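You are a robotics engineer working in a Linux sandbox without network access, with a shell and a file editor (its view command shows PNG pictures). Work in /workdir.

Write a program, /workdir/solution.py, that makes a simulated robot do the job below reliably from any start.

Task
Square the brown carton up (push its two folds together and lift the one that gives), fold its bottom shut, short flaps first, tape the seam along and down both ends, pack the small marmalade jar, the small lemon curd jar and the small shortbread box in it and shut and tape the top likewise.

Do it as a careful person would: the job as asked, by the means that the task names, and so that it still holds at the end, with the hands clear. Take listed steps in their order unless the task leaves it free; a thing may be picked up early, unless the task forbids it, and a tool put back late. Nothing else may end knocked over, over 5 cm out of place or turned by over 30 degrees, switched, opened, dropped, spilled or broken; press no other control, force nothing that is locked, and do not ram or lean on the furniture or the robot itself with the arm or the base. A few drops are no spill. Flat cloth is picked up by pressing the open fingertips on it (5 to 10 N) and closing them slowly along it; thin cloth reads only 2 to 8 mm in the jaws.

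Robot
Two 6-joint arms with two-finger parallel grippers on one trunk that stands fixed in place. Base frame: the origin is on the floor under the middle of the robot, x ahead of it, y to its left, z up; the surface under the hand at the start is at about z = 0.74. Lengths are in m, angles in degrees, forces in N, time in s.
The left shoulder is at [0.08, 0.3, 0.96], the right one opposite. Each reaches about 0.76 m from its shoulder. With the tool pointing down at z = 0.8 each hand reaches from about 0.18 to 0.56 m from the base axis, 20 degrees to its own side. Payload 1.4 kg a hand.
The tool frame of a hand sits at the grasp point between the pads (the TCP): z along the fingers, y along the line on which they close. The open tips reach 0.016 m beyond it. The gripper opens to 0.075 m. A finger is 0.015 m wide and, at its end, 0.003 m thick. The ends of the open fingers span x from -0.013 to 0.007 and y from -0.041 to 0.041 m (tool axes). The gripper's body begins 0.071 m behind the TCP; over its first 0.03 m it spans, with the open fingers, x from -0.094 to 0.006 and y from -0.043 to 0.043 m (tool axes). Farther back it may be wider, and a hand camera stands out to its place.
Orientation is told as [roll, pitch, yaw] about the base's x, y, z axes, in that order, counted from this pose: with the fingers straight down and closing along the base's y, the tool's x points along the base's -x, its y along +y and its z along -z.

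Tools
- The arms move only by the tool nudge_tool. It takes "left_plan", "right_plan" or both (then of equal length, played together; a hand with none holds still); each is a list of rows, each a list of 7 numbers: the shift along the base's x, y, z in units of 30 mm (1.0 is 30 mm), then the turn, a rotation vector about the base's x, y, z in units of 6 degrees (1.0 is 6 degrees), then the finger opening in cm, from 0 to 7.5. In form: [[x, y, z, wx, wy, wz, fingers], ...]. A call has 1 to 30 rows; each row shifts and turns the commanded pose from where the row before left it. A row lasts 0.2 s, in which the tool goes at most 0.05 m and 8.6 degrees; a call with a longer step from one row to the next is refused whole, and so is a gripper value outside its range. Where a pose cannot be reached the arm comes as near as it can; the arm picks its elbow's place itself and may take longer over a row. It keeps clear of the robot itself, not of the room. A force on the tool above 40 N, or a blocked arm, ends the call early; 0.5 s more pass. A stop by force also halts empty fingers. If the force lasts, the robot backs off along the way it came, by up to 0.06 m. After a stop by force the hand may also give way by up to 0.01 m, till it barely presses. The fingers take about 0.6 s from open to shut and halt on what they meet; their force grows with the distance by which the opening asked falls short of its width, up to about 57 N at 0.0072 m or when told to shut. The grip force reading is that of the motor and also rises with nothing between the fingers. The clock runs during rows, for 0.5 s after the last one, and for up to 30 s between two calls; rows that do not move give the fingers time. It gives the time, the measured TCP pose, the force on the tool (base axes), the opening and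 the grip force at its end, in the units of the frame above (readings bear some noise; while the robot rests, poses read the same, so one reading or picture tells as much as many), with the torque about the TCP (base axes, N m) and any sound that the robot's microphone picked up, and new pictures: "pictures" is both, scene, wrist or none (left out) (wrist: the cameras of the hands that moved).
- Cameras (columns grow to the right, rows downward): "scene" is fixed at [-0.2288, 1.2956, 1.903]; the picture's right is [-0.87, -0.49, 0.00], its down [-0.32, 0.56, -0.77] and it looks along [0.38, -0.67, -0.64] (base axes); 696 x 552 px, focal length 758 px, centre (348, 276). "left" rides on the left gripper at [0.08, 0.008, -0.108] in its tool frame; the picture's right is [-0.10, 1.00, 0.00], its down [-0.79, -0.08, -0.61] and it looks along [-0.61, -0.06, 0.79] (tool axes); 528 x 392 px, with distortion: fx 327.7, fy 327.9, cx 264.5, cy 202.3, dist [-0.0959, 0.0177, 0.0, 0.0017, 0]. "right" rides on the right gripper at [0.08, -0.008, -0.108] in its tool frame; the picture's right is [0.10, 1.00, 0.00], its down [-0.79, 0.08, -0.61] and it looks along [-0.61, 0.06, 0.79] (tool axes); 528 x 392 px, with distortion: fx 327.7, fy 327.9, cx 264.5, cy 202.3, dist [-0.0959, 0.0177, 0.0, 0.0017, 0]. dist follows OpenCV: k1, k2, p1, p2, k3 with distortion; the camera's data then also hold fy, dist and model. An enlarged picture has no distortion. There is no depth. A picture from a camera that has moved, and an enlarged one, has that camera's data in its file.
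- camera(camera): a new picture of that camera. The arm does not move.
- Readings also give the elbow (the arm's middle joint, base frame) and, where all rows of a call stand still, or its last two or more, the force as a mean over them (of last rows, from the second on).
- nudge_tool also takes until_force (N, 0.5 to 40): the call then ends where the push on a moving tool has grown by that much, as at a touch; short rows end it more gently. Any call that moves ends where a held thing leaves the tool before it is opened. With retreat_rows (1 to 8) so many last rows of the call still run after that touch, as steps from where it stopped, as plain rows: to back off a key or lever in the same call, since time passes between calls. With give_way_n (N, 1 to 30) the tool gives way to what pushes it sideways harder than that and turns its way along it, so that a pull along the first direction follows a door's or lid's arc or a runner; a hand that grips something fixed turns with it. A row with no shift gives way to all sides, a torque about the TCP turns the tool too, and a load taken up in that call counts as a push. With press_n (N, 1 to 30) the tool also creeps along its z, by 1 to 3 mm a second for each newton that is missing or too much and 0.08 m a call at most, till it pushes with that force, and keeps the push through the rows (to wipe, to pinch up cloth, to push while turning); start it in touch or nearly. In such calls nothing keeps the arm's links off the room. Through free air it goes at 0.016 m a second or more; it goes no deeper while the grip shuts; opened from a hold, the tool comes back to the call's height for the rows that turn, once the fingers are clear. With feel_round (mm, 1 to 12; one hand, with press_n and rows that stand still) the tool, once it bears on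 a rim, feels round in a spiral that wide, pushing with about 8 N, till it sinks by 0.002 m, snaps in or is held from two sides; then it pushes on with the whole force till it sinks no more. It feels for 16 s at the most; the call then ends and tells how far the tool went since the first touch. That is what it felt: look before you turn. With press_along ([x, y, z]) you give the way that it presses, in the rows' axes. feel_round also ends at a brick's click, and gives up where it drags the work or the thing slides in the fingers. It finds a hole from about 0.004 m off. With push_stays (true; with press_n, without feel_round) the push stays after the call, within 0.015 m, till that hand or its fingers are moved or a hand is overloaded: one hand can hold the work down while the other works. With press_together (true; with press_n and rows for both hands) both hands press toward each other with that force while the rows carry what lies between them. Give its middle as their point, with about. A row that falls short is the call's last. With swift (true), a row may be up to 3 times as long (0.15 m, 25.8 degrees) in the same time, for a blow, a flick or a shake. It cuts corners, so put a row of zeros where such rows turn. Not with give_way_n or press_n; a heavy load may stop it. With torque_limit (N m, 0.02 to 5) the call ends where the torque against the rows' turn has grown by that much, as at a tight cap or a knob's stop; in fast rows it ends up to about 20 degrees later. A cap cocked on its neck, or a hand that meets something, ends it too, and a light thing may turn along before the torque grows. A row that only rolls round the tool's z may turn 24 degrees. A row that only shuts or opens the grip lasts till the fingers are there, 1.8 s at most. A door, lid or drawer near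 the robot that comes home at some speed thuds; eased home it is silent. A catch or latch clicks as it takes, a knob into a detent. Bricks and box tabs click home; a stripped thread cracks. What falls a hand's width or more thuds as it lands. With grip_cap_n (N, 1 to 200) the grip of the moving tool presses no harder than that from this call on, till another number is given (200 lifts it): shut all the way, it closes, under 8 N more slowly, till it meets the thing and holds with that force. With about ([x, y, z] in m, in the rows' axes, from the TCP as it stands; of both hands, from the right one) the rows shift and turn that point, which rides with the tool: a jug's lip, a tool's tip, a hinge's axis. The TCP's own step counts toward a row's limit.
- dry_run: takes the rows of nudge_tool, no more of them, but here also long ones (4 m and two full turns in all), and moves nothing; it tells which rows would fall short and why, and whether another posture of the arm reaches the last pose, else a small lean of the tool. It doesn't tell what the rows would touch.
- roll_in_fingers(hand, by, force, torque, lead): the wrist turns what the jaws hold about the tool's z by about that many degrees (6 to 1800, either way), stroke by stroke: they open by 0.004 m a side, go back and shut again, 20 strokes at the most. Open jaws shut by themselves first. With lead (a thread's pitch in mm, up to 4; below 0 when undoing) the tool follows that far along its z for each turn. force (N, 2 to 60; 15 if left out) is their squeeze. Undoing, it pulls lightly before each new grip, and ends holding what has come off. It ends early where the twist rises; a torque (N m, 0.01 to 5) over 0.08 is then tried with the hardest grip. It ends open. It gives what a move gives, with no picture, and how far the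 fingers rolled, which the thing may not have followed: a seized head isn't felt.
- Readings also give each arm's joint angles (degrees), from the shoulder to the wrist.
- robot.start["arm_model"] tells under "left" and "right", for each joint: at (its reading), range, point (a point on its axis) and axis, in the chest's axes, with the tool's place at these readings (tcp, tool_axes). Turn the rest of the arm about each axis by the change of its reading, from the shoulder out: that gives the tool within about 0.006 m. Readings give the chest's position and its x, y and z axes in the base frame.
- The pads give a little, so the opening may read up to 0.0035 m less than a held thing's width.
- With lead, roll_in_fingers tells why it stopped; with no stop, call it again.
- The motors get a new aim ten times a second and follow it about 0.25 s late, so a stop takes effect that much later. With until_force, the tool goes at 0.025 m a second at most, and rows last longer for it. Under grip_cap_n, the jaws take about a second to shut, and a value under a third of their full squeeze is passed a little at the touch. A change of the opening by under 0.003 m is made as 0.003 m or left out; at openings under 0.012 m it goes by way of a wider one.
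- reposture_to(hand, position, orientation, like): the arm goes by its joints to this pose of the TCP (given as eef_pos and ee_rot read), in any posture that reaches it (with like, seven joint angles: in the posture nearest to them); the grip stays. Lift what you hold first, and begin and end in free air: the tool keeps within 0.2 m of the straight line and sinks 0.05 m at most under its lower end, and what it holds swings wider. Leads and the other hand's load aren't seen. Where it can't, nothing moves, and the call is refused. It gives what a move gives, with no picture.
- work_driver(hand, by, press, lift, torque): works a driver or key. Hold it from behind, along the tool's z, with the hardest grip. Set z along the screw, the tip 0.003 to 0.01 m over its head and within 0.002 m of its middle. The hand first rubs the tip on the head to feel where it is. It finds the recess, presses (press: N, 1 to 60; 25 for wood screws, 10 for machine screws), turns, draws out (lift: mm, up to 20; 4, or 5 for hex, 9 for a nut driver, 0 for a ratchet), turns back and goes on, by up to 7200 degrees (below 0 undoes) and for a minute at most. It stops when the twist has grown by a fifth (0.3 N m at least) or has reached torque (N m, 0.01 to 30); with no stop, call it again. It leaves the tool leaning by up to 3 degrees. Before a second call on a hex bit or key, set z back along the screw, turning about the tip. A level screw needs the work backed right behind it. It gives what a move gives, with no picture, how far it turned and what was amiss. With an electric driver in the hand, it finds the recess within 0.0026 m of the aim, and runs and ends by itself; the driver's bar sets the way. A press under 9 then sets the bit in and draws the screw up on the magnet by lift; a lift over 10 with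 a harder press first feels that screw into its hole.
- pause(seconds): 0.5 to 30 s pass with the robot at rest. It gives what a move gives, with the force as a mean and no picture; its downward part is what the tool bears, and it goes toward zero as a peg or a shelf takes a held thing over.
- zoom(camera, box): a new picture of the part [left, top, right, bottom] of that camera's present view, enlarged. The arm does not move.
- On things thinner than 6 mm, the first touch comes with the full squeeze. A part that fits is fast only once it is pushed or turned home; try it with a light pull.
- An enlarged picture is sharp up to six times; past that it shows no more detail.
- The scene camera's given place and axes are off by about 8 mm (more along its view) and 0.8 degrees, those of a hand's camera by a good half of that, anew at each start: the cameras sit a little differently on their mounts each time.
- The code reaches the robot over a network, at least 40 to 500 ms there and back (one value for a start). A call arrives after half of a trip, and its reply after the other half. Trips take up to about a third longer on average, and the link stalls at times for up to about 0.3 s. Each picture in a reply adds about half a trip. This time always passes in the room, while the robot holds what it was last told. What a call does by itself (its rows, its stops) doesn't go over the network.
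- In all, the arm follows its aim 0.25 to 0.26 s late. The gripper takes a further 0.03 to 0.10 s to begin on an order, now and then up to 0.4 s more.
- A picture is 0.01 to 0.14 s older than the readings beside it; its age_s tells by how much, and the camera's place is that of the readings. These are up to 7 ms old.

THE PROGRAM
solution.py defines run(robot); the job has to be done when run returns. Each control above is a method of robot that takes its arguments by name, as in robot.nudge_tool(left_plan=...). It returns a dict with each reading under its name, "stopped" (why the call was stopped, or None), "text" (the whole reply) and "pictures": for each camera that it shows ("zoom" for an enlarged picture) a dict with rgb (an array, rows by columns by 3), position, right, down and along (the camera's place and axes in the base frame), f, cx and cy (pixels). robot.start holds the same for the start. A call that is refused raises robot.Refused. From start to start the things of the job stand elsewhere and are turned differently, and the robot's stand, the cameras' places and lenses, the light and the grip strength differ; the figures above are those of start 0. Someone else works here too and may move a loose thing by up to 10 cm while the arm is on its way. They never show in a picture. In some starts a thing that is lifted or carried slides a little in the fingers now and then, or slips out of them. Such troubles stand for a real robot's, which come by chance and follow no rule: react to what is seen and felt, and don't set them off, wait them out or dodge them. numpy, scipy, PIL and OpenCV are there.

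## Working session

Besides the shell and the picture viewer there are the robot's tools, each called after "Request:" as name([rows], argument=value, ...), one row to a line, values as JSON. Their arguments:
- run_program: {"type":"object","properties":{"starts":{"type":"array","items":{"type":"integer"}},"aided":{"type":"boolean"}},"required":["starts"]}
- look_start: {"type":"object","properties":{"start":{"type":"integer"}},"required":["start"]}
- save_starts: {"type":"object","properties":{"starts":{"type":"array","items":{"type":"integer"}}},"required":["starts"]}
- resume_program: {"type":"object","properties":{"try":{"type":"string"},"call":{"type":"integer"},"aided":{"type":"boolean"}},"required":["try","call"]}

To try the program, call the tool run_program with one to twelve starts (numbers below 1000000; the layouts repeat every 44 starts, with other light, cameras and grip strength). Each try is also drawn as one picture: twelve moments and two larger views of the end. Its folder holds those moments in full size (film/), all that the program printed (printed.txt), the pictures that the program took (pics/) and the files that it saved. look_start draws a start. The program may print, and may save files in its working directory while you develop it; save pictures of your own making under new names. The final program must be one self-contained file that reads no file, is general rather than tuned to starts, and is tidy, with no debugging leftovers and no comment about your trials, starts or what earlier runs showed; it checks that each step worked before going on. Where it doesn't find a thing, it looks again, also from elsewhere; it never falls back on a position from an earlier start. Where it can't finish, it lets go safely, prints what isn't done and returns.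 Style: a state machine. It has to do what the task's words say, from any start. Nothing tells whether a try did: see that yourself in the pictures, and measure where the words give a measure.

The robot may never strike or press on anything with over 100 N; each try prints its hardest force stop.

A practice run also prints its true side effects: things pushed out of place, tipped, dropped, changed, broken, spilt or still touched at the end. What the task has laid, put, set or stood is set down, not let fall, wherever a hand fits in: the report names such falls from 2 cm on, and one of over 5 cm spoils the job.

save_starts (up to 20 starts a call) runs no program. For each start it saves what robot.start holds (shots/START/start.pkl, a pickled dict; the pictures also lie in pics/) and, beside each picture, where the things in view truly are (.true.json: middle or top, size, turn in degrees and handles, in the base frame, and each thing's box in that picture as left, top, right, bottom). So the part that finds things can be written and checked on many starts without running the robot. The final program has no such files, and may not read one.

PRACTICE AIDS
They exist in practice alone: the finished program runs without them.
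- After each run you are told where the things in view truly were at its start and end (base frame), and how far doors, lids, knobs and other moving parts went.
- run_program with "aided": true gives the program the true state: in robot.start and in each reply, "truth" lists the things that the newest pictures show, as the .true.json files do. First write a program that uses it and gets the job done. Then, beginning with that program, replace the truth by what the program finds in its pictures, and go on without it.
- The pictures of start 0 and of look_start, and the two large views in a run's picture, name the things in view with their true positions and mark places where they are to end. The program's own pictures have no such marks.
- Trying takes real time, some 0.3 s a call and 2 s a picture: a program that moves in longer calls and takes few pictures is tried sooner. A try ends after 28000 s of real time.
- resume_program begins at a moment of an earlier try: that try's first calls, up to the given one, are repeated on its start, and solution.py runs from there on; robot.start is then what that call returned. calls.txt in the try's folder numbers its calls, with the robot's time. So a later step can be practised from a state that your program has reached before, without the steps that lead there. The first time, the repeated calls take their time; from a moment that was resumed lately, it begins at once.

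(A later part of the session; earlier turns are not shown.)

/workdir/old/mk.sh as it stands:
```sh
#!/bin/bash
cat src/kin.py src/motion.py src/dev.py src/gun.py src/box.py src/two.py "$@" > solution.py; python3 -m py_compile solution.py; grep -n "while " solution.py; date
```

```bash
cd /workdir; wc -l fin/*.py tools/*.py mk.sh; cat mk.sh; cat fin/dev.py; cat fin/a_geometry.py
```

```text
   261 fin/a_geometry.py
   292 fin/b_motion.py
   158 fin/c_views.py
   136 fin/d_things.py
    10 fin/dev.py
   158 fin/e_box.py
   211 fin/f_bench.py
   583 fin/g_job.py
    56 tools/ba.py
    58 tools/ba2.py
    21 tools/cam.py
    42 tools/clear.py
    29 tools/fake.py
    14 tools/far.py
    32 tools/far2.py
    24 tools/far3.py
    16 tools/fr.py
    20 tools/geo.py
    50 tools/joint.py
    16 tools/kin0.py
     9 tools/kin1.py
    11 tools/lay.py
    10 tools/layouts.py
    41 tools/load.py
    13 tools/m.py
    14 tools/mont.py
    31 tools/ov.py
    10 tools/over.py
    30 tools/search1.py
    17 tools/search2.py
    15 tools/search3.py
     9 tools/search4.py
    18 tools/steer.py
    12 tools/sum.py
    21 tools/t1.py
    23 tools/tape.py
     2 mk.sh
  2473 total
#!/bin/bash
cat fin/[a-c]_*.py fin/dev.py "$@" > solution.py; python3 -m py_compile solution.py; grep -n "while " solution.py; date

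# ---- dev only
import json, pickle, faulthandler, time, glob, sys
faulthandler.dump_traceback_later(LIMIT if 'LIMIT' in globals() else 2400, exit=True)
np.set_printoptions(precision=3, suppress=True, linewidth=200)
_t0 = time.time(); _log = open("log.txt", "w"); cv2.setNumThreads(1)
def log(*a):
    _log.write(" ".join(str(x) for x in a) + "\n"); _log.flush()
def save(name, obj): pickle.dump(obj, open(name + ".pkl", "wb"))
def mm(v): return np.round(np.asarray(v) * 1000).astype(int)
"""Square up a flat carton, shut and tape its bottom, pack two jars and a box of shortbread, shut and tape its top."""

import collections
import itertools
import math
import re

import cv2
import numpy as np
from numpy.linalg import inv, norm
from scipy.ndimage import map_coordinates
from scipy.sparse import coo_matrix
from scipy.sparse.csgraph import connected_components, dijkstra
from scipy.spatial.transform import Rotation

# ---------------------------------------------------------------- geometry

EX, EY, EZ = np.eye(3)
LEVEL = np.array([1.0, 1.0, 0.0])
TABLE = 0.74


class Trouble(Exception):
    """A step cannot go on as planned."""


def vec(*a):
    return np.array(a, float)


def unit(v):
    return v / norm(v)


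def sin(deg):
    return np.sin(np.radians(deg))


def cos(deg):
    return np.cos(np.radians(deg))


def wrap(a, period=360.0):
    return (a + period / 2) % period - period / 2


def heading(deg):
    return vec(cos(deg), sin(deg), 0)


def azimuth(v):
    return math.degrees(math.atan2(v[1], v[0]))


def lean(toward, deg):
    """The direction that is so many degrees off straight down."""
    return toward * sin(deg) - EZ * cos(deg)


def rot(axis, deg):
    """The rotation about an axis; for an array of angles, an array of them."""
    x, y, z = unit(axis)
    K = np.array([[0, -z, y], [z, 0, -x], [-y, x, 0]])
    deg = np.asarray(deg)[..., None, None]
    return np.eye(3) + sin(deg) * K + (1 - cos(deg)) * (K @ K)


def rotvec(R):
    return Rotation.from_matrix(R).as_rotvec(degrees=True)


def from_rotvec(w):
    return Rotation.from_rotvec(w, degrees=True).as_matrix()


def pose(p, R=np.eye(3)):
    T = np.zeros(np.shape(p)[:-1] + (4, 4))
    T[..., :3, :3], T[..., :3, 3], T[..., 3, 3] = R, p, 1
    return T


def on_table(x, y, yaw=0.0):
    return pose(vec(x, y, TABLE), rot(EZ, yaw))


def shifted(T, d):
    return pose(T[:3, 3] + d, T[:3, :3])


def turned(T, point, axis, deg):
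    R = rot(axis, deg)
    return pose(point + R @ (T[:3, 3] - point), R @ T[:3, :3])


def apply(T, points):
    return np.asarray(points, float) @ T[:3, :3].T + T[:3, 3]


def blend(A, B, t):
    w = rotvec(B[:3, :3] @ A[:3, :3].T)
    return pose(A[:3, 3] + t * (B[:3, 3] - A[:3, 3]), from_rotvec(t * w) @ A[:3, :3])


def apart(A, B):
    """Distance and angle between two poses."""
    return norm(A[:3, 3] - B[:3, 3]), norm(rotvec(A[:3, :3] @ B[:3, :3].T))


def aim(fingers, camera_side):
    """Tool axes with z along `fingers` and x as near as can be to `camera_side`."""
    z = unit(fingers)
    x = unit(camera_side - z * (z @ camera_side))
    return np.column_stack([x, np.cross(z, x), z])


def leaning(toward, deg):
    """Tool axes with the fingers pointing down and toward somewhere, the camera on the side they point away from."""
    return aim(lean(toward, deg), -toward - EZ)


def block(T, low, high):
    """A block between two corners given in the frame T: its pose and its half sizes."""
    low, high = np.array(low, float), np.array(high, float)
    return T @ pose((low + high) / 2), (high - low) / 2


def distance_to(blocks, points):
    """The signed distance from each point to the nearest of the blocks."""
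    nearest = np.full(points.shape[:-1], 9.0)
    for T, half in blocks:
        out = np.abs((points - T[:3, 3]) @ T[:3, :3]) - half
        nearest = np.minimum(nearest, norm(np.maximum(out, 0), axis=-1) + np.minimum(out.max(-1), 0))
    return nearest


# ---------------------------------------------------------------- the arms' kinematics and bulk

HANDS = ("left", "right")
SIDE = {"left": 1.0, "right": -1.0}
OTHER = {"left": "right", "right": "left"}
DOWN = np.diag([-1.0, 1.0, -1.0])
JOINT_RANGE = np.array([[-148, 173], [-88, 118], [2, 175], [-88, 88], [2, 178], [-118, 118]], float)
UPPER_ARM, FOREARM, WRIST_DROP = 0.264, math.hypot(0.245, 0.06), 0.074
FOREARM_BEND = math.atan2(0.06, 0.245)
WRIST_IN_TOOL = vec(-0.044, 0.0, -0.1664)
CAMERA_IN_TOOL = vec(0.08, 0.0, -0.108)
TIP = 0.016
TRUNK = [block(np.eye(4), (-0.06, -0.43, 0.805), (0.16, 0.43, 0.885)), block(np.eye(4), (-0.06, -0.03, 0.8), (0.0, 0.03, 1.6))]

# Balls (x, y, z, radius) in the tool frame that cover one shut finger, and the rest of the gripper.
FINGER_BALLS = np.array([(x, y, z, r) for z, y, r, xs in (
    (0.010, 0.002, 0.007, (0.0,)), (-0.002, 0.003, 0.008, (0.0, -0.013)), (-0.018, 0.004, 0.009, (-0.001, -0.016, -0.030)),
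    (-0.036, 0.008, 0.011, (-0.003, -0.022, -0.040, -0.055)), (-0.054, 0.011, 0.013, (-0.006, -0.030, -0.060, -0.085))) for x in xs])
PALM_BALLS = np.array([(x, y, -0.073, 0.017) for x in (-0.010, -0.045, -0.080) for y in (-0.030, 0.0, 0.030)]
                      + [(-0.044, 0, z, 0.034) for z in (-0.100, -0.125, -0.150, -0.175)]
                      + [(x, 0, -0.125, 0.014) for x in (0.0, 0.025, 0.050)] + [(0.085, 0, -0.123, 0.026)])


def tip(p, R):
    """The tool pose that puts the fingertips at p."""
    return pose(p - R[:, 2] * TIP, R)


def tip_of(T):
    return T[:3, 3] + T[:3, 2] * TIP


def shoulder(hand):
    return vec(0.06, 0.3 * SIDE[hand], 0.96)


def outward(hand, p):
    return unit((p - shoulder(hand)) * LEVEL)


def solve_arm(hand, T):
    """Joint angles for a tool pose; None if it is out of reach."""
    R, s = T[:3, :3], SIDE[hand]
    d = T[:3, 3] + R @ WRIST_IN_TOOL - shoulder(hand)
    q1 = math.atan2(d[1], d[0])
    out, across = vec(math.cos(q1), math.sin(q1), 0), vec(-math.sin(q1), math.cos(q1), 0)
    z = R[:, 2]
    sideways = math.asin(max(-1.0, min(1.0, z @ across)))
    pitch = math.atan2(-(z @ out), -z[2])
    r = d @ out - 0.02 + WRIST_DROP * math.sin(pitch)
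    h = d[2] + WRIST_DROP * math.cos(pitch)
    c = (r * r + h * h - UPPER_ARM ** 2 - FOREARM ** 2) / (2 * UPPER_ARM * FOREARM)
    if abs(c) > 1:
        return None
    bend = math.acos(c)
    q2 = math.atan2(r, h) - math.atan2(FOREARM * math.sin(bend), UPPER_ARM + FOREARM * math.cos(bend))
    q3 = bend + FOREARM_BEND
    unrolled = EZ * math.sin(pitch) - out * math.cos(pitch)
    roll = math.atan2(-(unrolled @ R[:, 1]), unrolled @ R[:, 0])
    return np.degrees([-s * q1, q2, q3, math.pi + pitch - q2 - q3, math.pi / 2 + s * sideways, -s * roll])


def joint_margin(hand, T):
    """Degrees left to the nearest joint stop in this pose; negative where it cannot be reached."""
    q = solve_arm(hand, T)
    return -90.0 if q is None else min((q - JOINT_RANGE[:, 0]).min(), (JOINT_RANGE[:, 1] - q).min(), q[2] - 25)


def eased(hand, T, margin=5):
    """The pose T, leant away from the shoulder no more than the arm needs to get there."""
    p = T[:3, 3]
    axis = np.cross(outward(hand, p), EZ)
    return next((U for U in (turned(T, p, axis, a) for a in range(0, 70, 2)) if joint_margin(hand, U) >= margin), T)


def arm_frames(hand, q):
    """For one or many sets of joint angles: the tool pose, a point on each joint's axis, and those axes."""
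    s = SIDE[hand]
    R = rot(EZ, -s * q[..., 0])
    p = shoulder(hand) + 0 * R[..., 0]
    points, axes = [p], [R @ (-s * EZ)]
    links = ((0.02 * EX, EY, 0), (UPPER_ARM * EZ, EY, 90), (vec(0.245, 0, 0.06), EY, 90), (-WRIST_DROP * EZ, s * EX, 90), (0 * EX, s * EZ, 0))
    for i, (offset, axis, zero) in enumerate(links):
        p = p + R @ offset
        points.append(p)
        axes.append(R @ axis)
        R = R @ rot(axis, q[..., i + 1] - zero)
    R = R @ DOWN
    return pose(p - R @ WRIST_IN_TOOL, R), np.stack(points, -2), np.stack(axes, -2)


def tool_pose(hand, q):
    return arm_frames(hand, q)[0]


def jacobian(hand, q):
    T, points, axes = arm_frames(hand, q)
    return np.vstack([np.cross(axes, T[:3, 3] - points).T, axes.T])


def weight_torque(hand, q):
    """What the wrist's and the gripper's weight asks of each joint."""
    T, points, axes = arm_frames(hand, q)
    masses = ((1.0, points[1:3].mean(0), 2), (0.9, points[2:4].mean(0), 3), (0.4, points[3], 3),
              (0.4, points[3:5].mean(0), 4), (0.35, points[4], 5), (0.7, apply(T, (-0.035, 0, -0.085)), 6))
    return sum((np.cross(centre - points, -9.81 * mass * EZ) * axes).sum(1) * (np.arange(6) < joints) for mass, centre, joints in masses)


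def arm_balls(hand, q, opening, held=()):
    """Centres and radii of balls that cover the arm and what it holds, for one or many sets of joint angles."""
    T, points, axes = arm_frames(hand, q)
    finger = FINGER_BALLS + vec(0, opening / 2, 0, 0)
    tool = np.vstack([finger, finger * vec(1, -1, 1, 1), PALM_BALLS, *held])
    _, root, elbow, knuckle, wrist, _ = np.moveaxis(points, -2, 0)
    motor = axes[..., 4, :] * SIDE[hand]
    links = [(wrist + motor * 0.04, 0.045), (wrist + motor * 0.075, 0.045), (knuckle, 0.052), ((knuckle + wrist) / 2 + motor * 0.03, 0.042)]
    links += [(knuckle + t * (elbow - knuckle), 0.04) for t in np.linspace(0.2, 1, 6)]
    links += [(elbow + t * (root - elbow), 0.042) for t in (0.17, 0.34, 0.5)]
    centres = tool[:, :3] @ np.swapaxes(T[..., :3, :3], -1, -2) + T[..., None, :3, 3]
    return np.concatenate([centres, np.stack([c for c, _ in links], -2)], -2), np.r_[tool[:, 3], [r for _, r in links]]


def gaze(camera, target, roll=0.0):
    """The tool pose in which the hand's camera stands there and has the target in the part of its view clear of the fingers."""
    R = aim(target - camera, -EZ) @ rot(EZ, roll) @ rot(EY, 22)
    return pose(camera - R @ CAMERA_IN_TOOL, R)
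```

```bash
cd /workdir; cat fin/b_motion.py; cat fin/c_views.py
```

```text
# ---------------------------------------------------------------- moving the arms

JOINT_LAG = vec(0.4, 1.1, 1.0, 1.2, 1.4, 1.0)
JOINT_STIFFNESS = vec(80, 80, 80, 10, 10, 10)
JOINT_FLEX = vec(0, 0.035, 0.02, 0.3, 0, 0)
JOINT_PLAY = vec(0.2, 0.03, 0.02, 0.07, 0.22, 0.09)
CLEARANCE = 0.022


def read_pose(reply, hand):
    R = Rotation.from_euler("xyz", reply[hand + "_ee_rot"], degrees=True).as_matrix() @ DOWN
    return pose(reply[hand + "_eef_pos"], R)


def camera_pose(shot):
    return pose(shot["position"], Rotation.from_matrix(np.column_stack([shot["right"], shot["down"], shot["along"]])).as_matrix())


class Arm:
    """One arm: where it is wanted, what it was told, and how far each joint must be led against its friction and give."""

    def __init__(self, hand, start):
        self.hand = hand
        self.grip = min(7.5, round(start[hand + "_gripper_width"] * 100, 1))
        self.bias, self.lag, self.way = np.zeros(6), JOINT_LAG.copy(), np.zeros(6)
        self.offset, self.mount_error, self.tint = np.zeros(6), np.eye(4), vec(-0.03, -0.1)
        self.mount = inv(read_pose(start, hand)) @ camera_pose(start["pictures"][hand])
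        self.carry()
        self.forget(start)

    def carry(self, balls=(), weight=0.0, centre=0 * EZ, working_point=TIP * EZ):
        """Note what the hand holds, in the tool frame; with nothing given, it is empty."""
        self.held, self.load, self.load_point, self.push_point = balls, weight, centre, working_point

    def forget(self, reply):
        """Start afresh from where the arm stands."""
        self.told, self.goal = read_pose(reply, self.hand), self.place(reply)
        self.q = self.joints(self.goal)
        self.way, self.trim, self.run, self.push = np.zeros((4, 6))

    def joints(self, T):
        q = solve_arm(self.hand, T)
        if q is None:
            raise Trouble(f"the {self.hand} hand cannot reach {np.round(T[:3, 3], 3)}")
        return q

    def slack(self, q):
        """How far weight and play put the links from what the motors read."""
        return JOINT_FLEX * weight_torque(self.hand, q) - JOINT_PLAY * self.way

    def place(self, reply):
        """Where the tool truly is at these readings."""
        q = self.joints(read_pose(reply, self.hand))
        return tool_pose(self.hand, q + self.offset + self.slack(q))

    def balls(self, q=None):
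        return arm_balls(self.hand, self.q if q is None else q, self.grip / 100, self.held)

    def order(self):
        R, weight = self.goal[:3, :3], self.load * EZ
        wrench = self.push + np.r_[weight, np.cross(R @ self.push_point, self.push[:3]) + np.cross(R @ self.load_point, weight)]
        give = np.degrees(jacobian(self.hand, self.q).T @ wrench / JOINT_STIFFNESS)
        q = self.q - self.offset - self.slack(self.q) + self.bias + self.way * self.lag + self.trim + give
        return tool_pose(self.hand, np.clip(q, JOINT_RANGE[:, 0] + 0.5, JOINT_RANGE[:, 1] - 0.5))

    def head_for(self, T, push):
        """The order that brings the arm one step on, to T, pushing there with the given force."""
        q = self.joints(T)
        step = q - self.q
        self.run = np.where(self.run * step >= 0, self.run + step, step)
        flips = (np.abs(self.run) > 0.15) & (np.sign(self.run) != self.way)
        self.way = np.where(flips, np.sign(self.run), self.way)
        self.trim[flips] = 0
        self.q, self.goal, self.push = q, T, push
        return self.order()

    def learn(self, T):
        """Take in how a move through free air ended."""
        short = np.clip(self.q - self.joints(T), -2, 2)
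        went = np.abs(self.run) > 2.0
        self.bias += np.where(went, 0.35 * short, 0)
        self.lag = np.clip(self.lag + np.where(went, 0.25 * short * self.way, 0), 0.5 * JOINT_LAG, 1.8 * JOINT_LAG)

    def correct(self, T):
        """The order that takes up what is left between T and the goal."""
        short = np.clip(self.q - self.joints(T), -4, 4)
        off = np.abs(short) > 0.12
        back = off & (np.sign(short) != self.way)
        self.trim = np.where(back, 0, self.trim + np.where(off, short, 0))
        self.way = np.where(back, np.sign(short), self.way)
        self.run = np.where(back, 0, self.run)
        return self.order()


def between_balls(a, b):
    """For each of the balls a, its gap to the nearest of the balls b."""
    return (norm(a[0][..., None, :] - b[0][..., None, :, :], axis=-1) - b[1]).min(-1) - a[1]


def room_around(balls, blocks, other=None):
    """For each ball, its gap to the table, the trunk, the blocks and the other arm's balls."""
    centres, radii = balls
    gaps = np.minimum(distance_to(TRUNK + blocks, centres), centres[..., 2] - TABLE) - radii
    return gaps if other is None else np.minimum(gaps, between_balls(balls, other) - 0.012)


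def rows_between(hand, a, b):
    """Joint angles on the straight way from a to b, a row's travel apart."""
    T = tool_pose(hand, np.linspace(a, b, 7))
    n = max(1, math.ceil(6 * max(max(d / 0.04, turn / 7.6) for d, turn in map(apart, T, T[1:]))))
    return np.linspace(a, b, n + 1)[1:]


def route(arm, end, blocks, other):
    """Joint angles, row by row, that take the arm to `end` clear of the blocks and the other arm."""
    hand, ends = arm.hand, np.array([arm.q, end])
    at_ends = arm.balls(ends)
    room_at_ends = room_around(at_ends, blocks, other)
    nodes = list(ends)
    for T in tool_pose(hand, ends):
        back, aside = -T[:3, 2], EY * SIDE[hand]
        for shift in (EZ * 0.04, EZ * 0.09, EZ * 0.16, back * 0.05, back * 0.08 + EZ * 0.06, aside * 0.06, aside * 0.1 + EZ * 0.06):
            U = eased(hand, shifted(T, shift))
            nodes += [solve_arm(hand, U)] if joint_margin(hand, U) > 2 else []
    dice = np.random.default_rng(0)
    spread = ends[0] + dice.random((40, 1)) * (end - ends[0]) + dice.normal(vec(-5, -8, -8, 0, 0, 0), vec(15, 12, 15, 20, 15, 25), (40, 6))
    nodes = np.vstack([nodes, np.clip(spread, JOINT_RANGE[:, 0] + vec(9, 9, 28, 6, 25, 6), JOINT_RANGE[:, 1] - vec(9, 9, 9, 6, 25, 6))])

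    def clear(q, margin):
        balls = arm.balls(q)
        moved = norm(balls[0][:, None] - at_ends[0], axis=-1)
        needed = np.minimum(margin, (room_at_ends + moved * margin * 8 - 0.003).min(1))
        return (room_around(balls, blocks, other) >= needed).all(1)

    for margin in (CLEARANCE, CLEARANCE / 3):
        usable = clear(nodes, margin)
        cost = (norm((nodes[:, None] - nodes) * vec(1.5, 1.5, 1.3, 1, 1, 0.8), axis=-1) + 8) * np.outer(usable, usable)
        checked = set()
        for _ in range(150):
            before, path = dijkstra(cost, indices=1, return_predecessors=True)[1], [0]
            if before[0] < 0:
                break
            for _ in nodes:
                path += [before[path[-1]]] if path[-1] != 1 else []
            for a, b in set(zip(path, path[1:])) - checked:
                checked.add((a, b))
                if not clear(np.linspace(nodes[a], nodes[b], 3 + int(cost[a, b] / 3.5)), margin).all():
                    cost[a, b] = cost[b, a] = 0
                    break
            else:
                return np.vstack([rows_between(hand, nodes[a], nodes[b]) for a, b in zip(path, path[1:])])
    raise Trouble(f"the {hand} hand finds no free way")


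def placed(frame, path):
    """A station or a list of stations, given in a frame, in the base frame."""
    if isinstance(path, list):
        return [placed(frame, station) for station in path]
    if isinstance(path, tuple):
        return frame @ path[0], (np.reshape(path[1], (-1, 3)) @ frame[:3, :3].T).ravel(), *path[2:]
    return frame @ path


class Mover:
    """Both arms, moved along paths of tool poses in the base frame."""

    def __init__(self, robot):
        self.robot = robot
        self.last = robot.start
        self.heard = ""
        self.arms = {h: Arm(h, robot.start) for h in HANDS}

    def obstacles(self):
        return []

    def take(self, reply):
        self.last = reply
        self.heard += " ".join(re.findall(r"heard:.*", reply["text"]))
        return reply

    def at(self, hand):
        return self.arms[hand].place(self.last)

    def goal(self, hand):
        return self.arms[hand].goal

    def width(self, hand):
        return self.last[hand + "_gripper_width"]

    def miss(self, hand):
        """How far the fingertips are from where they were sent."""
        return tip_of(self.at(hand)) - tip_of(self.goal(hand))

    def send(self, orders, loose=False, **options):
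        """Play a list of orders (a pose and an opening each) for each hand. With `loose`, things may part from the fingers."""
        hands = list(orders)
        told, grips = {h: [self.arms[h].told] for h in hands}, {h: [None] for h in hands}
        for ends in zip(*orders.values()):
            starts = [told[h][-1] for h in hands]
            gaps = np.array([apart(A, B) for A, (B, _) in zip(starts, ends)])
            n = max(1, math.ceil((gaps / (0.048, 8.4)).max()))
            for h, A, (B, grip) in zip(hands, starts, ends):
                told[h] += [blend(A, B, (i + 1) / n) for i in range(n)]
                grips[h] += [grip] * n
        total = len(told[hands[0]]) - 1
        size = math.ceil(total / math.ceil(total / 30))

        def row(h, i):
            A, B = told[h][i], told[h][i + 1]
            return [float(x) for x in (*((B[:3, 3] - A[:3, 3]) / 0.03), *(rotvec(B[:3, :3] @ A[:3, :3].T) / 6), grips[h][i + 1])]

        for a in range(0, total, size):
            b = min(total, a + size)
            reply = self.take(self.robot.nudge_tool(**{h + "_plan": [row(h, i) for i in range(a, b)] for h in hands}, **options))
            stop = reply["stopped"] or ("a row fell short" if "out of reach" in reply["text"] else "")
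            if loose and "left the tool" in stop:
                stopped_in = re.search(r"row (\d+)", stop)
                at = min(total, a + int(stopped_in[1]) + 1) if stopped_in else b
                for h in hands:
                    self.arms[h].told = read_pose(reply, h)
                return self.send({h: list(zip(told[h][at:], grips[h][at:])) for h in hands}, at < total, **options)
            if stop:
                for h in hands:
                    self.arms[h].forget(reply)
                raise Trouble(stop.split(";")[0])
            for h in hands:
                self.arms[h].told = told[h][b]

    def move(self, step=0.03, deg=5.5, grip=None, rest=0, loose=False, **paths):
        """Move hands in step through their lists of stations: a pose, or a pose with a force to push with and an opening."""
        paths = {h: p if isinstance(p, list) else [p] for h, p in paths.items()}
        steps = {h: [(self.goal(h), self.arms[h].push, self.arms[h].grip if grip is None else grip)] for h in paths}
        for i in range(max(map(len, paths.values()))):
            legs = {}
            for h, p in paths.items():
                end = p[min(i, len(p) - 1)]
                end = end if isinstance(end, tuple) else (end,)
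                T, push, opening = *end, *(None, 0 * EZ, steps[h][-1][2])[len(end):]
                legs[h] = (*steps[h][-1], T, np.r_[push, 0, 0, 0][:6], opening)
            sizes = np.array([(*apart(A, B), norm(g - f)) for A, f, _, B, g, _ in legs.values()])
            n = max(1, math.ceil((sizes / (step, deg, 3.0)).max() - 1e-6))
            for h, (A, f, a, B, g, b) in legs.items():
                steps[h] += [(blend(A, B, t), f + t * (g - f), round(a + t * (b - a), 2)) for t in np.arange(1, n + 1) / n]
        for h in paths:
            for T, _, _ in steps[h]:
                self.arms[h].joints(T)
        for h in paths:
            self.arms[h].grip = steps[h][-1][2]
        self.send({h: [(self.arms[h].head_for(T, f), g) for T, f, g in p[1:] + p[-1:] * rest] for h, p in steps.items()}, loose)

    def travel(self, grip=None, settle=None, **goals):
        """Take one hand or both through free air to these poses, round whatever is in the way."""
        blocks, ends = self.obstacles(), {h: self.arms[h].joints(T) for h, T in goals.items()}
        wanted = {h: self.arms[h].grip if grip is None else grip for h in goals}
        for h in goals:
            self.arms[h].grip = max(self.arms[h].grip, wanted[h])
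        for order in itertools.permutations(goals):
            stands, ways = {h: self.arms[h].q for h in HANDS}, {}
            try:
                for h in order:
                    ways[h] = route(self.arms[h], ends[h], blocks, self.arms[OTHER[h]].balls(stands[OTHER[h]]))
                    stands[h] = ends[h]
                break
            except Trouble:
                continue
        else:
            raise Trouble(f"the {' or '.join(goals)} hand finds no free way")
        turns = [[h] for h in order]
        if len(order) == 2:
            rows = np.arange(max(map(len, ways.values())))
            if between_balls(*(self.arms[h].balls(ways[h][np.minimum(rows, len(ways[h]) - 1)]) for h in HANDS)).min() > 0.035:
                turns = [order]
        for hands in turns:
            self.move(step=0.06, deg=11, **{h: [(T, 0 * EZ, wanted[h]) for T in tool_pose(h, ways[h])] for h in hands})
            for h in hands:
                self.arms[h].learn(self.at(h))
        if settle:
            self.settle(goals, settle)

    def settle(self, hands, within=0.003, tries=2):
        """Take up the last millimetres of a move in free air."""
        for _ in range(tries):
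            off = [h for h in hands if norm(self.miss(h)) > within or apart(self.at(h), self.goal(h))[1] > 1.5]
            if off:
                self.send({h: [(self.arms[h].correct(self.at(h)), self.arms[h].grip)] for h in off})

    def fingers(self, hand, opening, force=200):
        self.arms[hand].grip = opening
        self.send({hand: [(self.arms[hand].told, opening)] * 3}, True, grip_cap_n=force)
        return self.width(hand)


# ---------------------------------------------------------------- the hands' cameras

# Where the left hand's camera stands, what it looks at and how it is rolled; the right hand's are mirrored.
SURVEY = (((0.22, 0.25, 1.10), (0.31, 0.39), 0), ((0.20, 0.31, 1.12), (0.50, 0.33), 0), ((0.26, 0.35, 1.00), (0.60, 0.02), -20),
          ((0.30, 0.37, 1.08), (0.55, 0.08), 35), ((0.33, 0.30, 1.06), (0.62, 0.05), 75), ((0.19, 0.24, 1.13), (0.50, 0.0), 0),
          ((0.24, 0.22, 1.00), (0.68, 0.0), 15), ((0.30, 0.17, 1.04), (0.65, 0.0), -75), ((0.25, 0.12, 1.05), (0.62, 0.15), -35),
          ((0.22, 0.13, 1.10), (0.34, -0.01), 0))

# The joints' zero errors: their mean and their spread. The shoulder's and the elbow's go with the wrist's, the tool's point being about right.
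ZERO_ERROR = vec(-0.2, 0.2, -0.45, 0, 0, 0)
ZERO_SPREAD = np.array([[0.13, 0, 0, -0.16, 0.7, 0], [0, 0.13, 0, 1.02, 0, 0], [0, 0, 0.13, -1.2, 0, 0], *(2 * np.eye(6)[3:])])
MOUNT_SPREAD = vec(0.003, 0.003, 0.005, 0.35, 0.35, 0.35)
JOINT_SCATTER = vec(0.07, 0.05, 0.05, 0.05, 0.16, 0.06)

# The lowest and the highest hues of each colour, how softly it ends, and how much a pixel of another colour speaks against it.
COLOURS = {"table": ((-0.045, -0.07), (0.035, 0.06), 0.02, -1), "card": ((0.13, -0.9), (0.62, -0.08), 0.06, -1),
           "green": ((-2, -2), (-0.13, 0.3), 0.08, -1), "printed green": ((-2, -2), (-0.1, 0.3), 0.08, -0.3),
           "orange": ((0.22, -2), (2, 0.1), 0.08, -1), "marmalade": ((0.3, -2), (2, 0.1), 0.08, -0.2),
           "yellow": ((0.03, -3), (0.4, -0.2), 0.06, -1), "curd": ((0.0, -3), (0.35, -0.35), 0.06, -0.2),
           "red": ((0.4, -0.45), (3, 0.3), 0.1, -1), "amber": ((0.22, -3), (1.0, -0.15), 0.1, -1)}


class View:
    """A picture from a hand's camera, freed of distortion, with where it was taken and which part of it the arms leave free."""

    def __init__(self, arm, other, shot):
        self.arm = arm
        self.lens = np.array([[shot["f"], 0, shot["cx"] - 0.5], [0, shot.get("fy", shot["f"]), shot["cy"] - 0.5], [0, 0, 1]])
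        self.rgb = cv2.undistort(shot["rgb"], self.lens, np.array(shot.get("dist", [0] * 5), float))
        read = arm.joints(camera_pose(shot) @ inv(arm.mount))
        self.q = read + arm.slack(read)
        self.locate()
        self.maps, self.free = {}, np.ones(self.rgb.shape[:2], np.uint8)
        for centres, radii in (arm.balls(self.q + arm.offset), other.balls()):
            depths = (centres - self.pose[:3, 3]) @ self.pose[:3, 2]
            for centre, pixel, radius, depth in zip(centres, self.project(centres), radii, depths):
                size = shot["f"] * (radius + 0.003) * norm(centre - self.pose[:3, 3]) / depth ** 2
                if depth > 2.2 * radius and size < 150:
                    cv2.circle(self.free, (int(pixel[0]), int(pixel[1])), int(size), 0, -1)
        self.free[230:] = cv2.erode(self.free, np.ones((1, 25)))[230:]
        self.free[-60:] = 0

    def locate(self):
        self.pose = tool_pose(self.arm.hand, self.q + self.arm.offset) @ self.arm.mount @ self.arm.mount_error

    def project(self, points):
        """Pixel places of points in the base frame."""
        p = (points - self.pose[:3, 3]) @ self.pose[:3, :3]
        return p[..., :2] / np.maximum(p[..., 2:], 0.01) * self.lens.diagonal()[:2] + self.lens[:2, 2]

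    def rays(self, pixels):
        """Directions through pixels, in the camera's axes."""
        return np.concatenate([(pixels - self.lens[:2, 2]) / self.lens.diagonal()[:2], np.ones_like(pixels[..., :1])], -1)

    def sample(self, image, points):
        """What an image of this picture's size holds where the points are seen; zero where they are not."""
        return cv2.remap(np.float32(image), np.float32(self.project(points)), None, cv2.INTER_NEAREST)

    def hues(self):
        """Red against green and blue against green, the table's tint taken off."""
        light = np.log(cv2.GaussianBlur(np.float32(self.rgb), None, 0.8) + 4)
        return light[..., [0, 2]] - light[..., [1]] - self.arm.tint

    def evidence(self, colour):
        """For each pixel, from -1 to 1, how much it speaks for a colour or for an edge."""
        if colour not in self.maps:
            if colour == "edge":
                light = np.log(cv2.GaussianBlur(np.float32(self.rgb), None, 1.0) + 10)
                score = np.tanh(norm(np.gradient(light, axis=(0, 1)), axis=0).max(-1) / 0.05) - 0.3
            elif colour == "no table":
                score = -self.evidence("table")
            else:
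                low, high, soft, least = COLOURS[colour]
                hues = self.hues()
                score = np.clip(np.minimum(hues - low, high - hues).min(-1) / soft, least, 1)
            self.maps[colour] = np.float32(score * self.free)
        return self.maps[colour]


def shared_spots(views):
    """Spots that several pictures show: for each sighting its picture, its spot and its ray."""
    rays, looks = [], []
    for view in views:
        found, look = cv2.SIFT_create(900, contrastThreshold=0.02).detectAndCompute(cv2.cvtColor(view.rgb, cv2.COLOR_RGB2GRAY), view.free)
        rays.append(view.rays(np.reshape([k.pt for k in found], (-1, 2)) - 0.25))
        looks.append(np.sqrt(look / look.sum(1, keepdims=True)) if found else [])
    first, links = np.cumsum([0] + [len(r) for r in rays]), []
    for i, j in itertools.combinations([i for i, r in enumerate(rays) if len(r) > 9], 2):
        gap = np.sqrt(np.maximum(2 - 2 * looks[i] @ looks[j].T, 0))
        best, nearest = gap.argmin(1), np.partition(gap, 1, axis=1)
        a = np.flatnonzero((nearest[:, 0] < 0.8 * nearest[:, 1]) & (gap.argmin(0)[best] == np.arange(len(gap))))
        normals = np.cross(views[j].pose[:3, 3] - views[i].pose[:3, 3], rays[i][a] @ views[i].pose[:3, :3].T)
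        a = a[np.abs((normals * (rays[j][best[a]] @ views[j].pose[:3, :3].T)).sum(1)) < 0.22 * norm(normals, axis=1)]
        fits = cv2.findEssentialMat(rays[i][a, :2], rays[j][best[a], :2], np.eye(3), cv2.RANSAC, 0.999, 0.0036)[1] if len(a) > 7 else None
        if fits is not None and fits.sum() > 7 and fits.mean() > 0.4:
            links += [(first[i] + k, first[j] + best[k]) for k in a[fits[:, 0] > 0]]
    if len(links) < 200:
        raise Trouble("the pictures have too little in common")
    spot = connected_components(coo_matrix((np.ones(len(links)), np.transpose(links)), (first[-1],) * 2), False)[1]
    picture = np.repeat(np.arange(len(views)), np.diff(first))
    seen = np.zeros((spot.max() + 1, len(views)))
    np.add.at(seen, (spot, picture), 1)
    keep = ((seen.sum(1) > 1) & (seen.max(1) == 1))[spot]
    return picture[keep], np.unique(spot[keep], return_inverse=True)[1], np.vstack(rays)[keep]


def calibrate(arms, views):
    """Find the joints' zero errors and the cameras' mounting errors that make all the pictures agree. Gives the spots' places."""
    picture, spot, rays = shared_spots(views)
    read, n = [view.q for view in views], 24 + 6 * len(views)

    def cameras(errors):
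        """The cameras' poses with these errors (in units of their spread), and how each error shifts and turns them."""
        motion = np.zeros((len(views), 6, n))
        for k, view in enumerate(views):
            arm, own = view.arm, np.arange(6) + 12 * HANDS.index(view.arm.hand)
            mount, scatter = errors[own + 6] * MOUNT_SPREAD, np.arange(6) + 24 + 6 * k
            arm.offset, arm.mount_error = ZERO_ERROR + ZERO_SPREAD @ errors[own], pose(mount[:3], from_rotvec(mount[3:]))
            view.q = read[k] + JOINT_SCATTER * errors[scatter]
            view.locate()
            _, points, axes = arm_frames(arm.hand, view.q + arm.offset)
            by_joint = np.radians(np.vstack([np.cross(axes, view.pose[:3, 3] - points).T, axes.T]))
            by_mount = np.kron(np.diag([1, math.radians(1)]), view.pose[:3, :3])
            motion[k][:, np.r_[own, own + 6, scatter]] = np.hstack([by_joint @ ZERO_SPREAD, by_mount * MOUNT_SPREAD, by_joint * JOINT_SCATTER])
        return np.array([view.pose for view in views]), motion

    def per_spot(values):
        return (coo_matrix((np.ones(len(spot)), (spot, np.arange(len(spot))))) @ values.reshape(len(spot), -1)).reshape(-1, *values.shape[1:])

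    errors = np.zeros(n)
    for tolerance in np.array([30, 15, 8, 4, 2, 1.5, 1, 1, 1]) / 330:
        C, motion = cameras(errors)
        R, eye = C[picture, :3, :3], C[picture, :3, 3]
        if tolerance > 1.9 / 330:
            along = (R @ rays[..., None]) / norm(rays, axis=1)[:, None, None]
            across = np.eye(3) * 1.00001 - along @ along.transpose(0, 2, 1)
            points = np.linalg.solve(per_spot(across), per_spot(across @ eye[..., None] + 1e-5 * along))[..., 0]
        for points_only in (True, False):
            reach = points[spot] - eye
            p = (reach[:, None] @ R)[:, 0]
            z = np.maximum(p[:, 2:], 0.05)
            off = p[:, :2] / z - rays[:, :2]
            weight = ((p[:, 2] > 0.05) / np.hypot(tolerance, norm(off, axis=1)))[:, None, None]
            by_point = weight * (R[..., :2] - R[..., 2:] * (p[:, :2] / z)[:, None]).transpose(0, 2, 1) / z[..., None]
            by_error = np.concatenate([-by_point, np.cross(by_point, reach[:, None])], 2) @ motion[picture]
            J = np.concatenate([by_error, weight * off[..., None]], 2)
            pull = per_spot(by_point.transpose(0, 2, 1) @ J)
            shift = np.linalg.solve(per_spot(by_point.transpose(0, 2, 1) @ by_point) + 10 * np.eye(3), pull)
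            H = np.tensordot(J, J, [(0, 1)] * 2) - np.tensordot(pull, shift, [(0, 1)] * 2)
            step = np.zeros(n) if points_only else -np.linalg.solve(H[:n, :n] + np.eye(n), H[:n, n] + errors)
            errors, points = errors + step, points - shift @ np.r_[step, 1]
    cameras(errors)
    log("calibrate", len(off), (np.median(norm(off, axis=1)) * 330).round(2), [a.offset.round(1).tolist() for a in arms.values()])
    if np.median(norm(off, axis=1)) > 1.5 / 330:
        raise Trouble("the pictures do not agree")
    return points[per_spot(1.0 * (norm(off, axis=1) < 1.5 / 330)) > 2]
```

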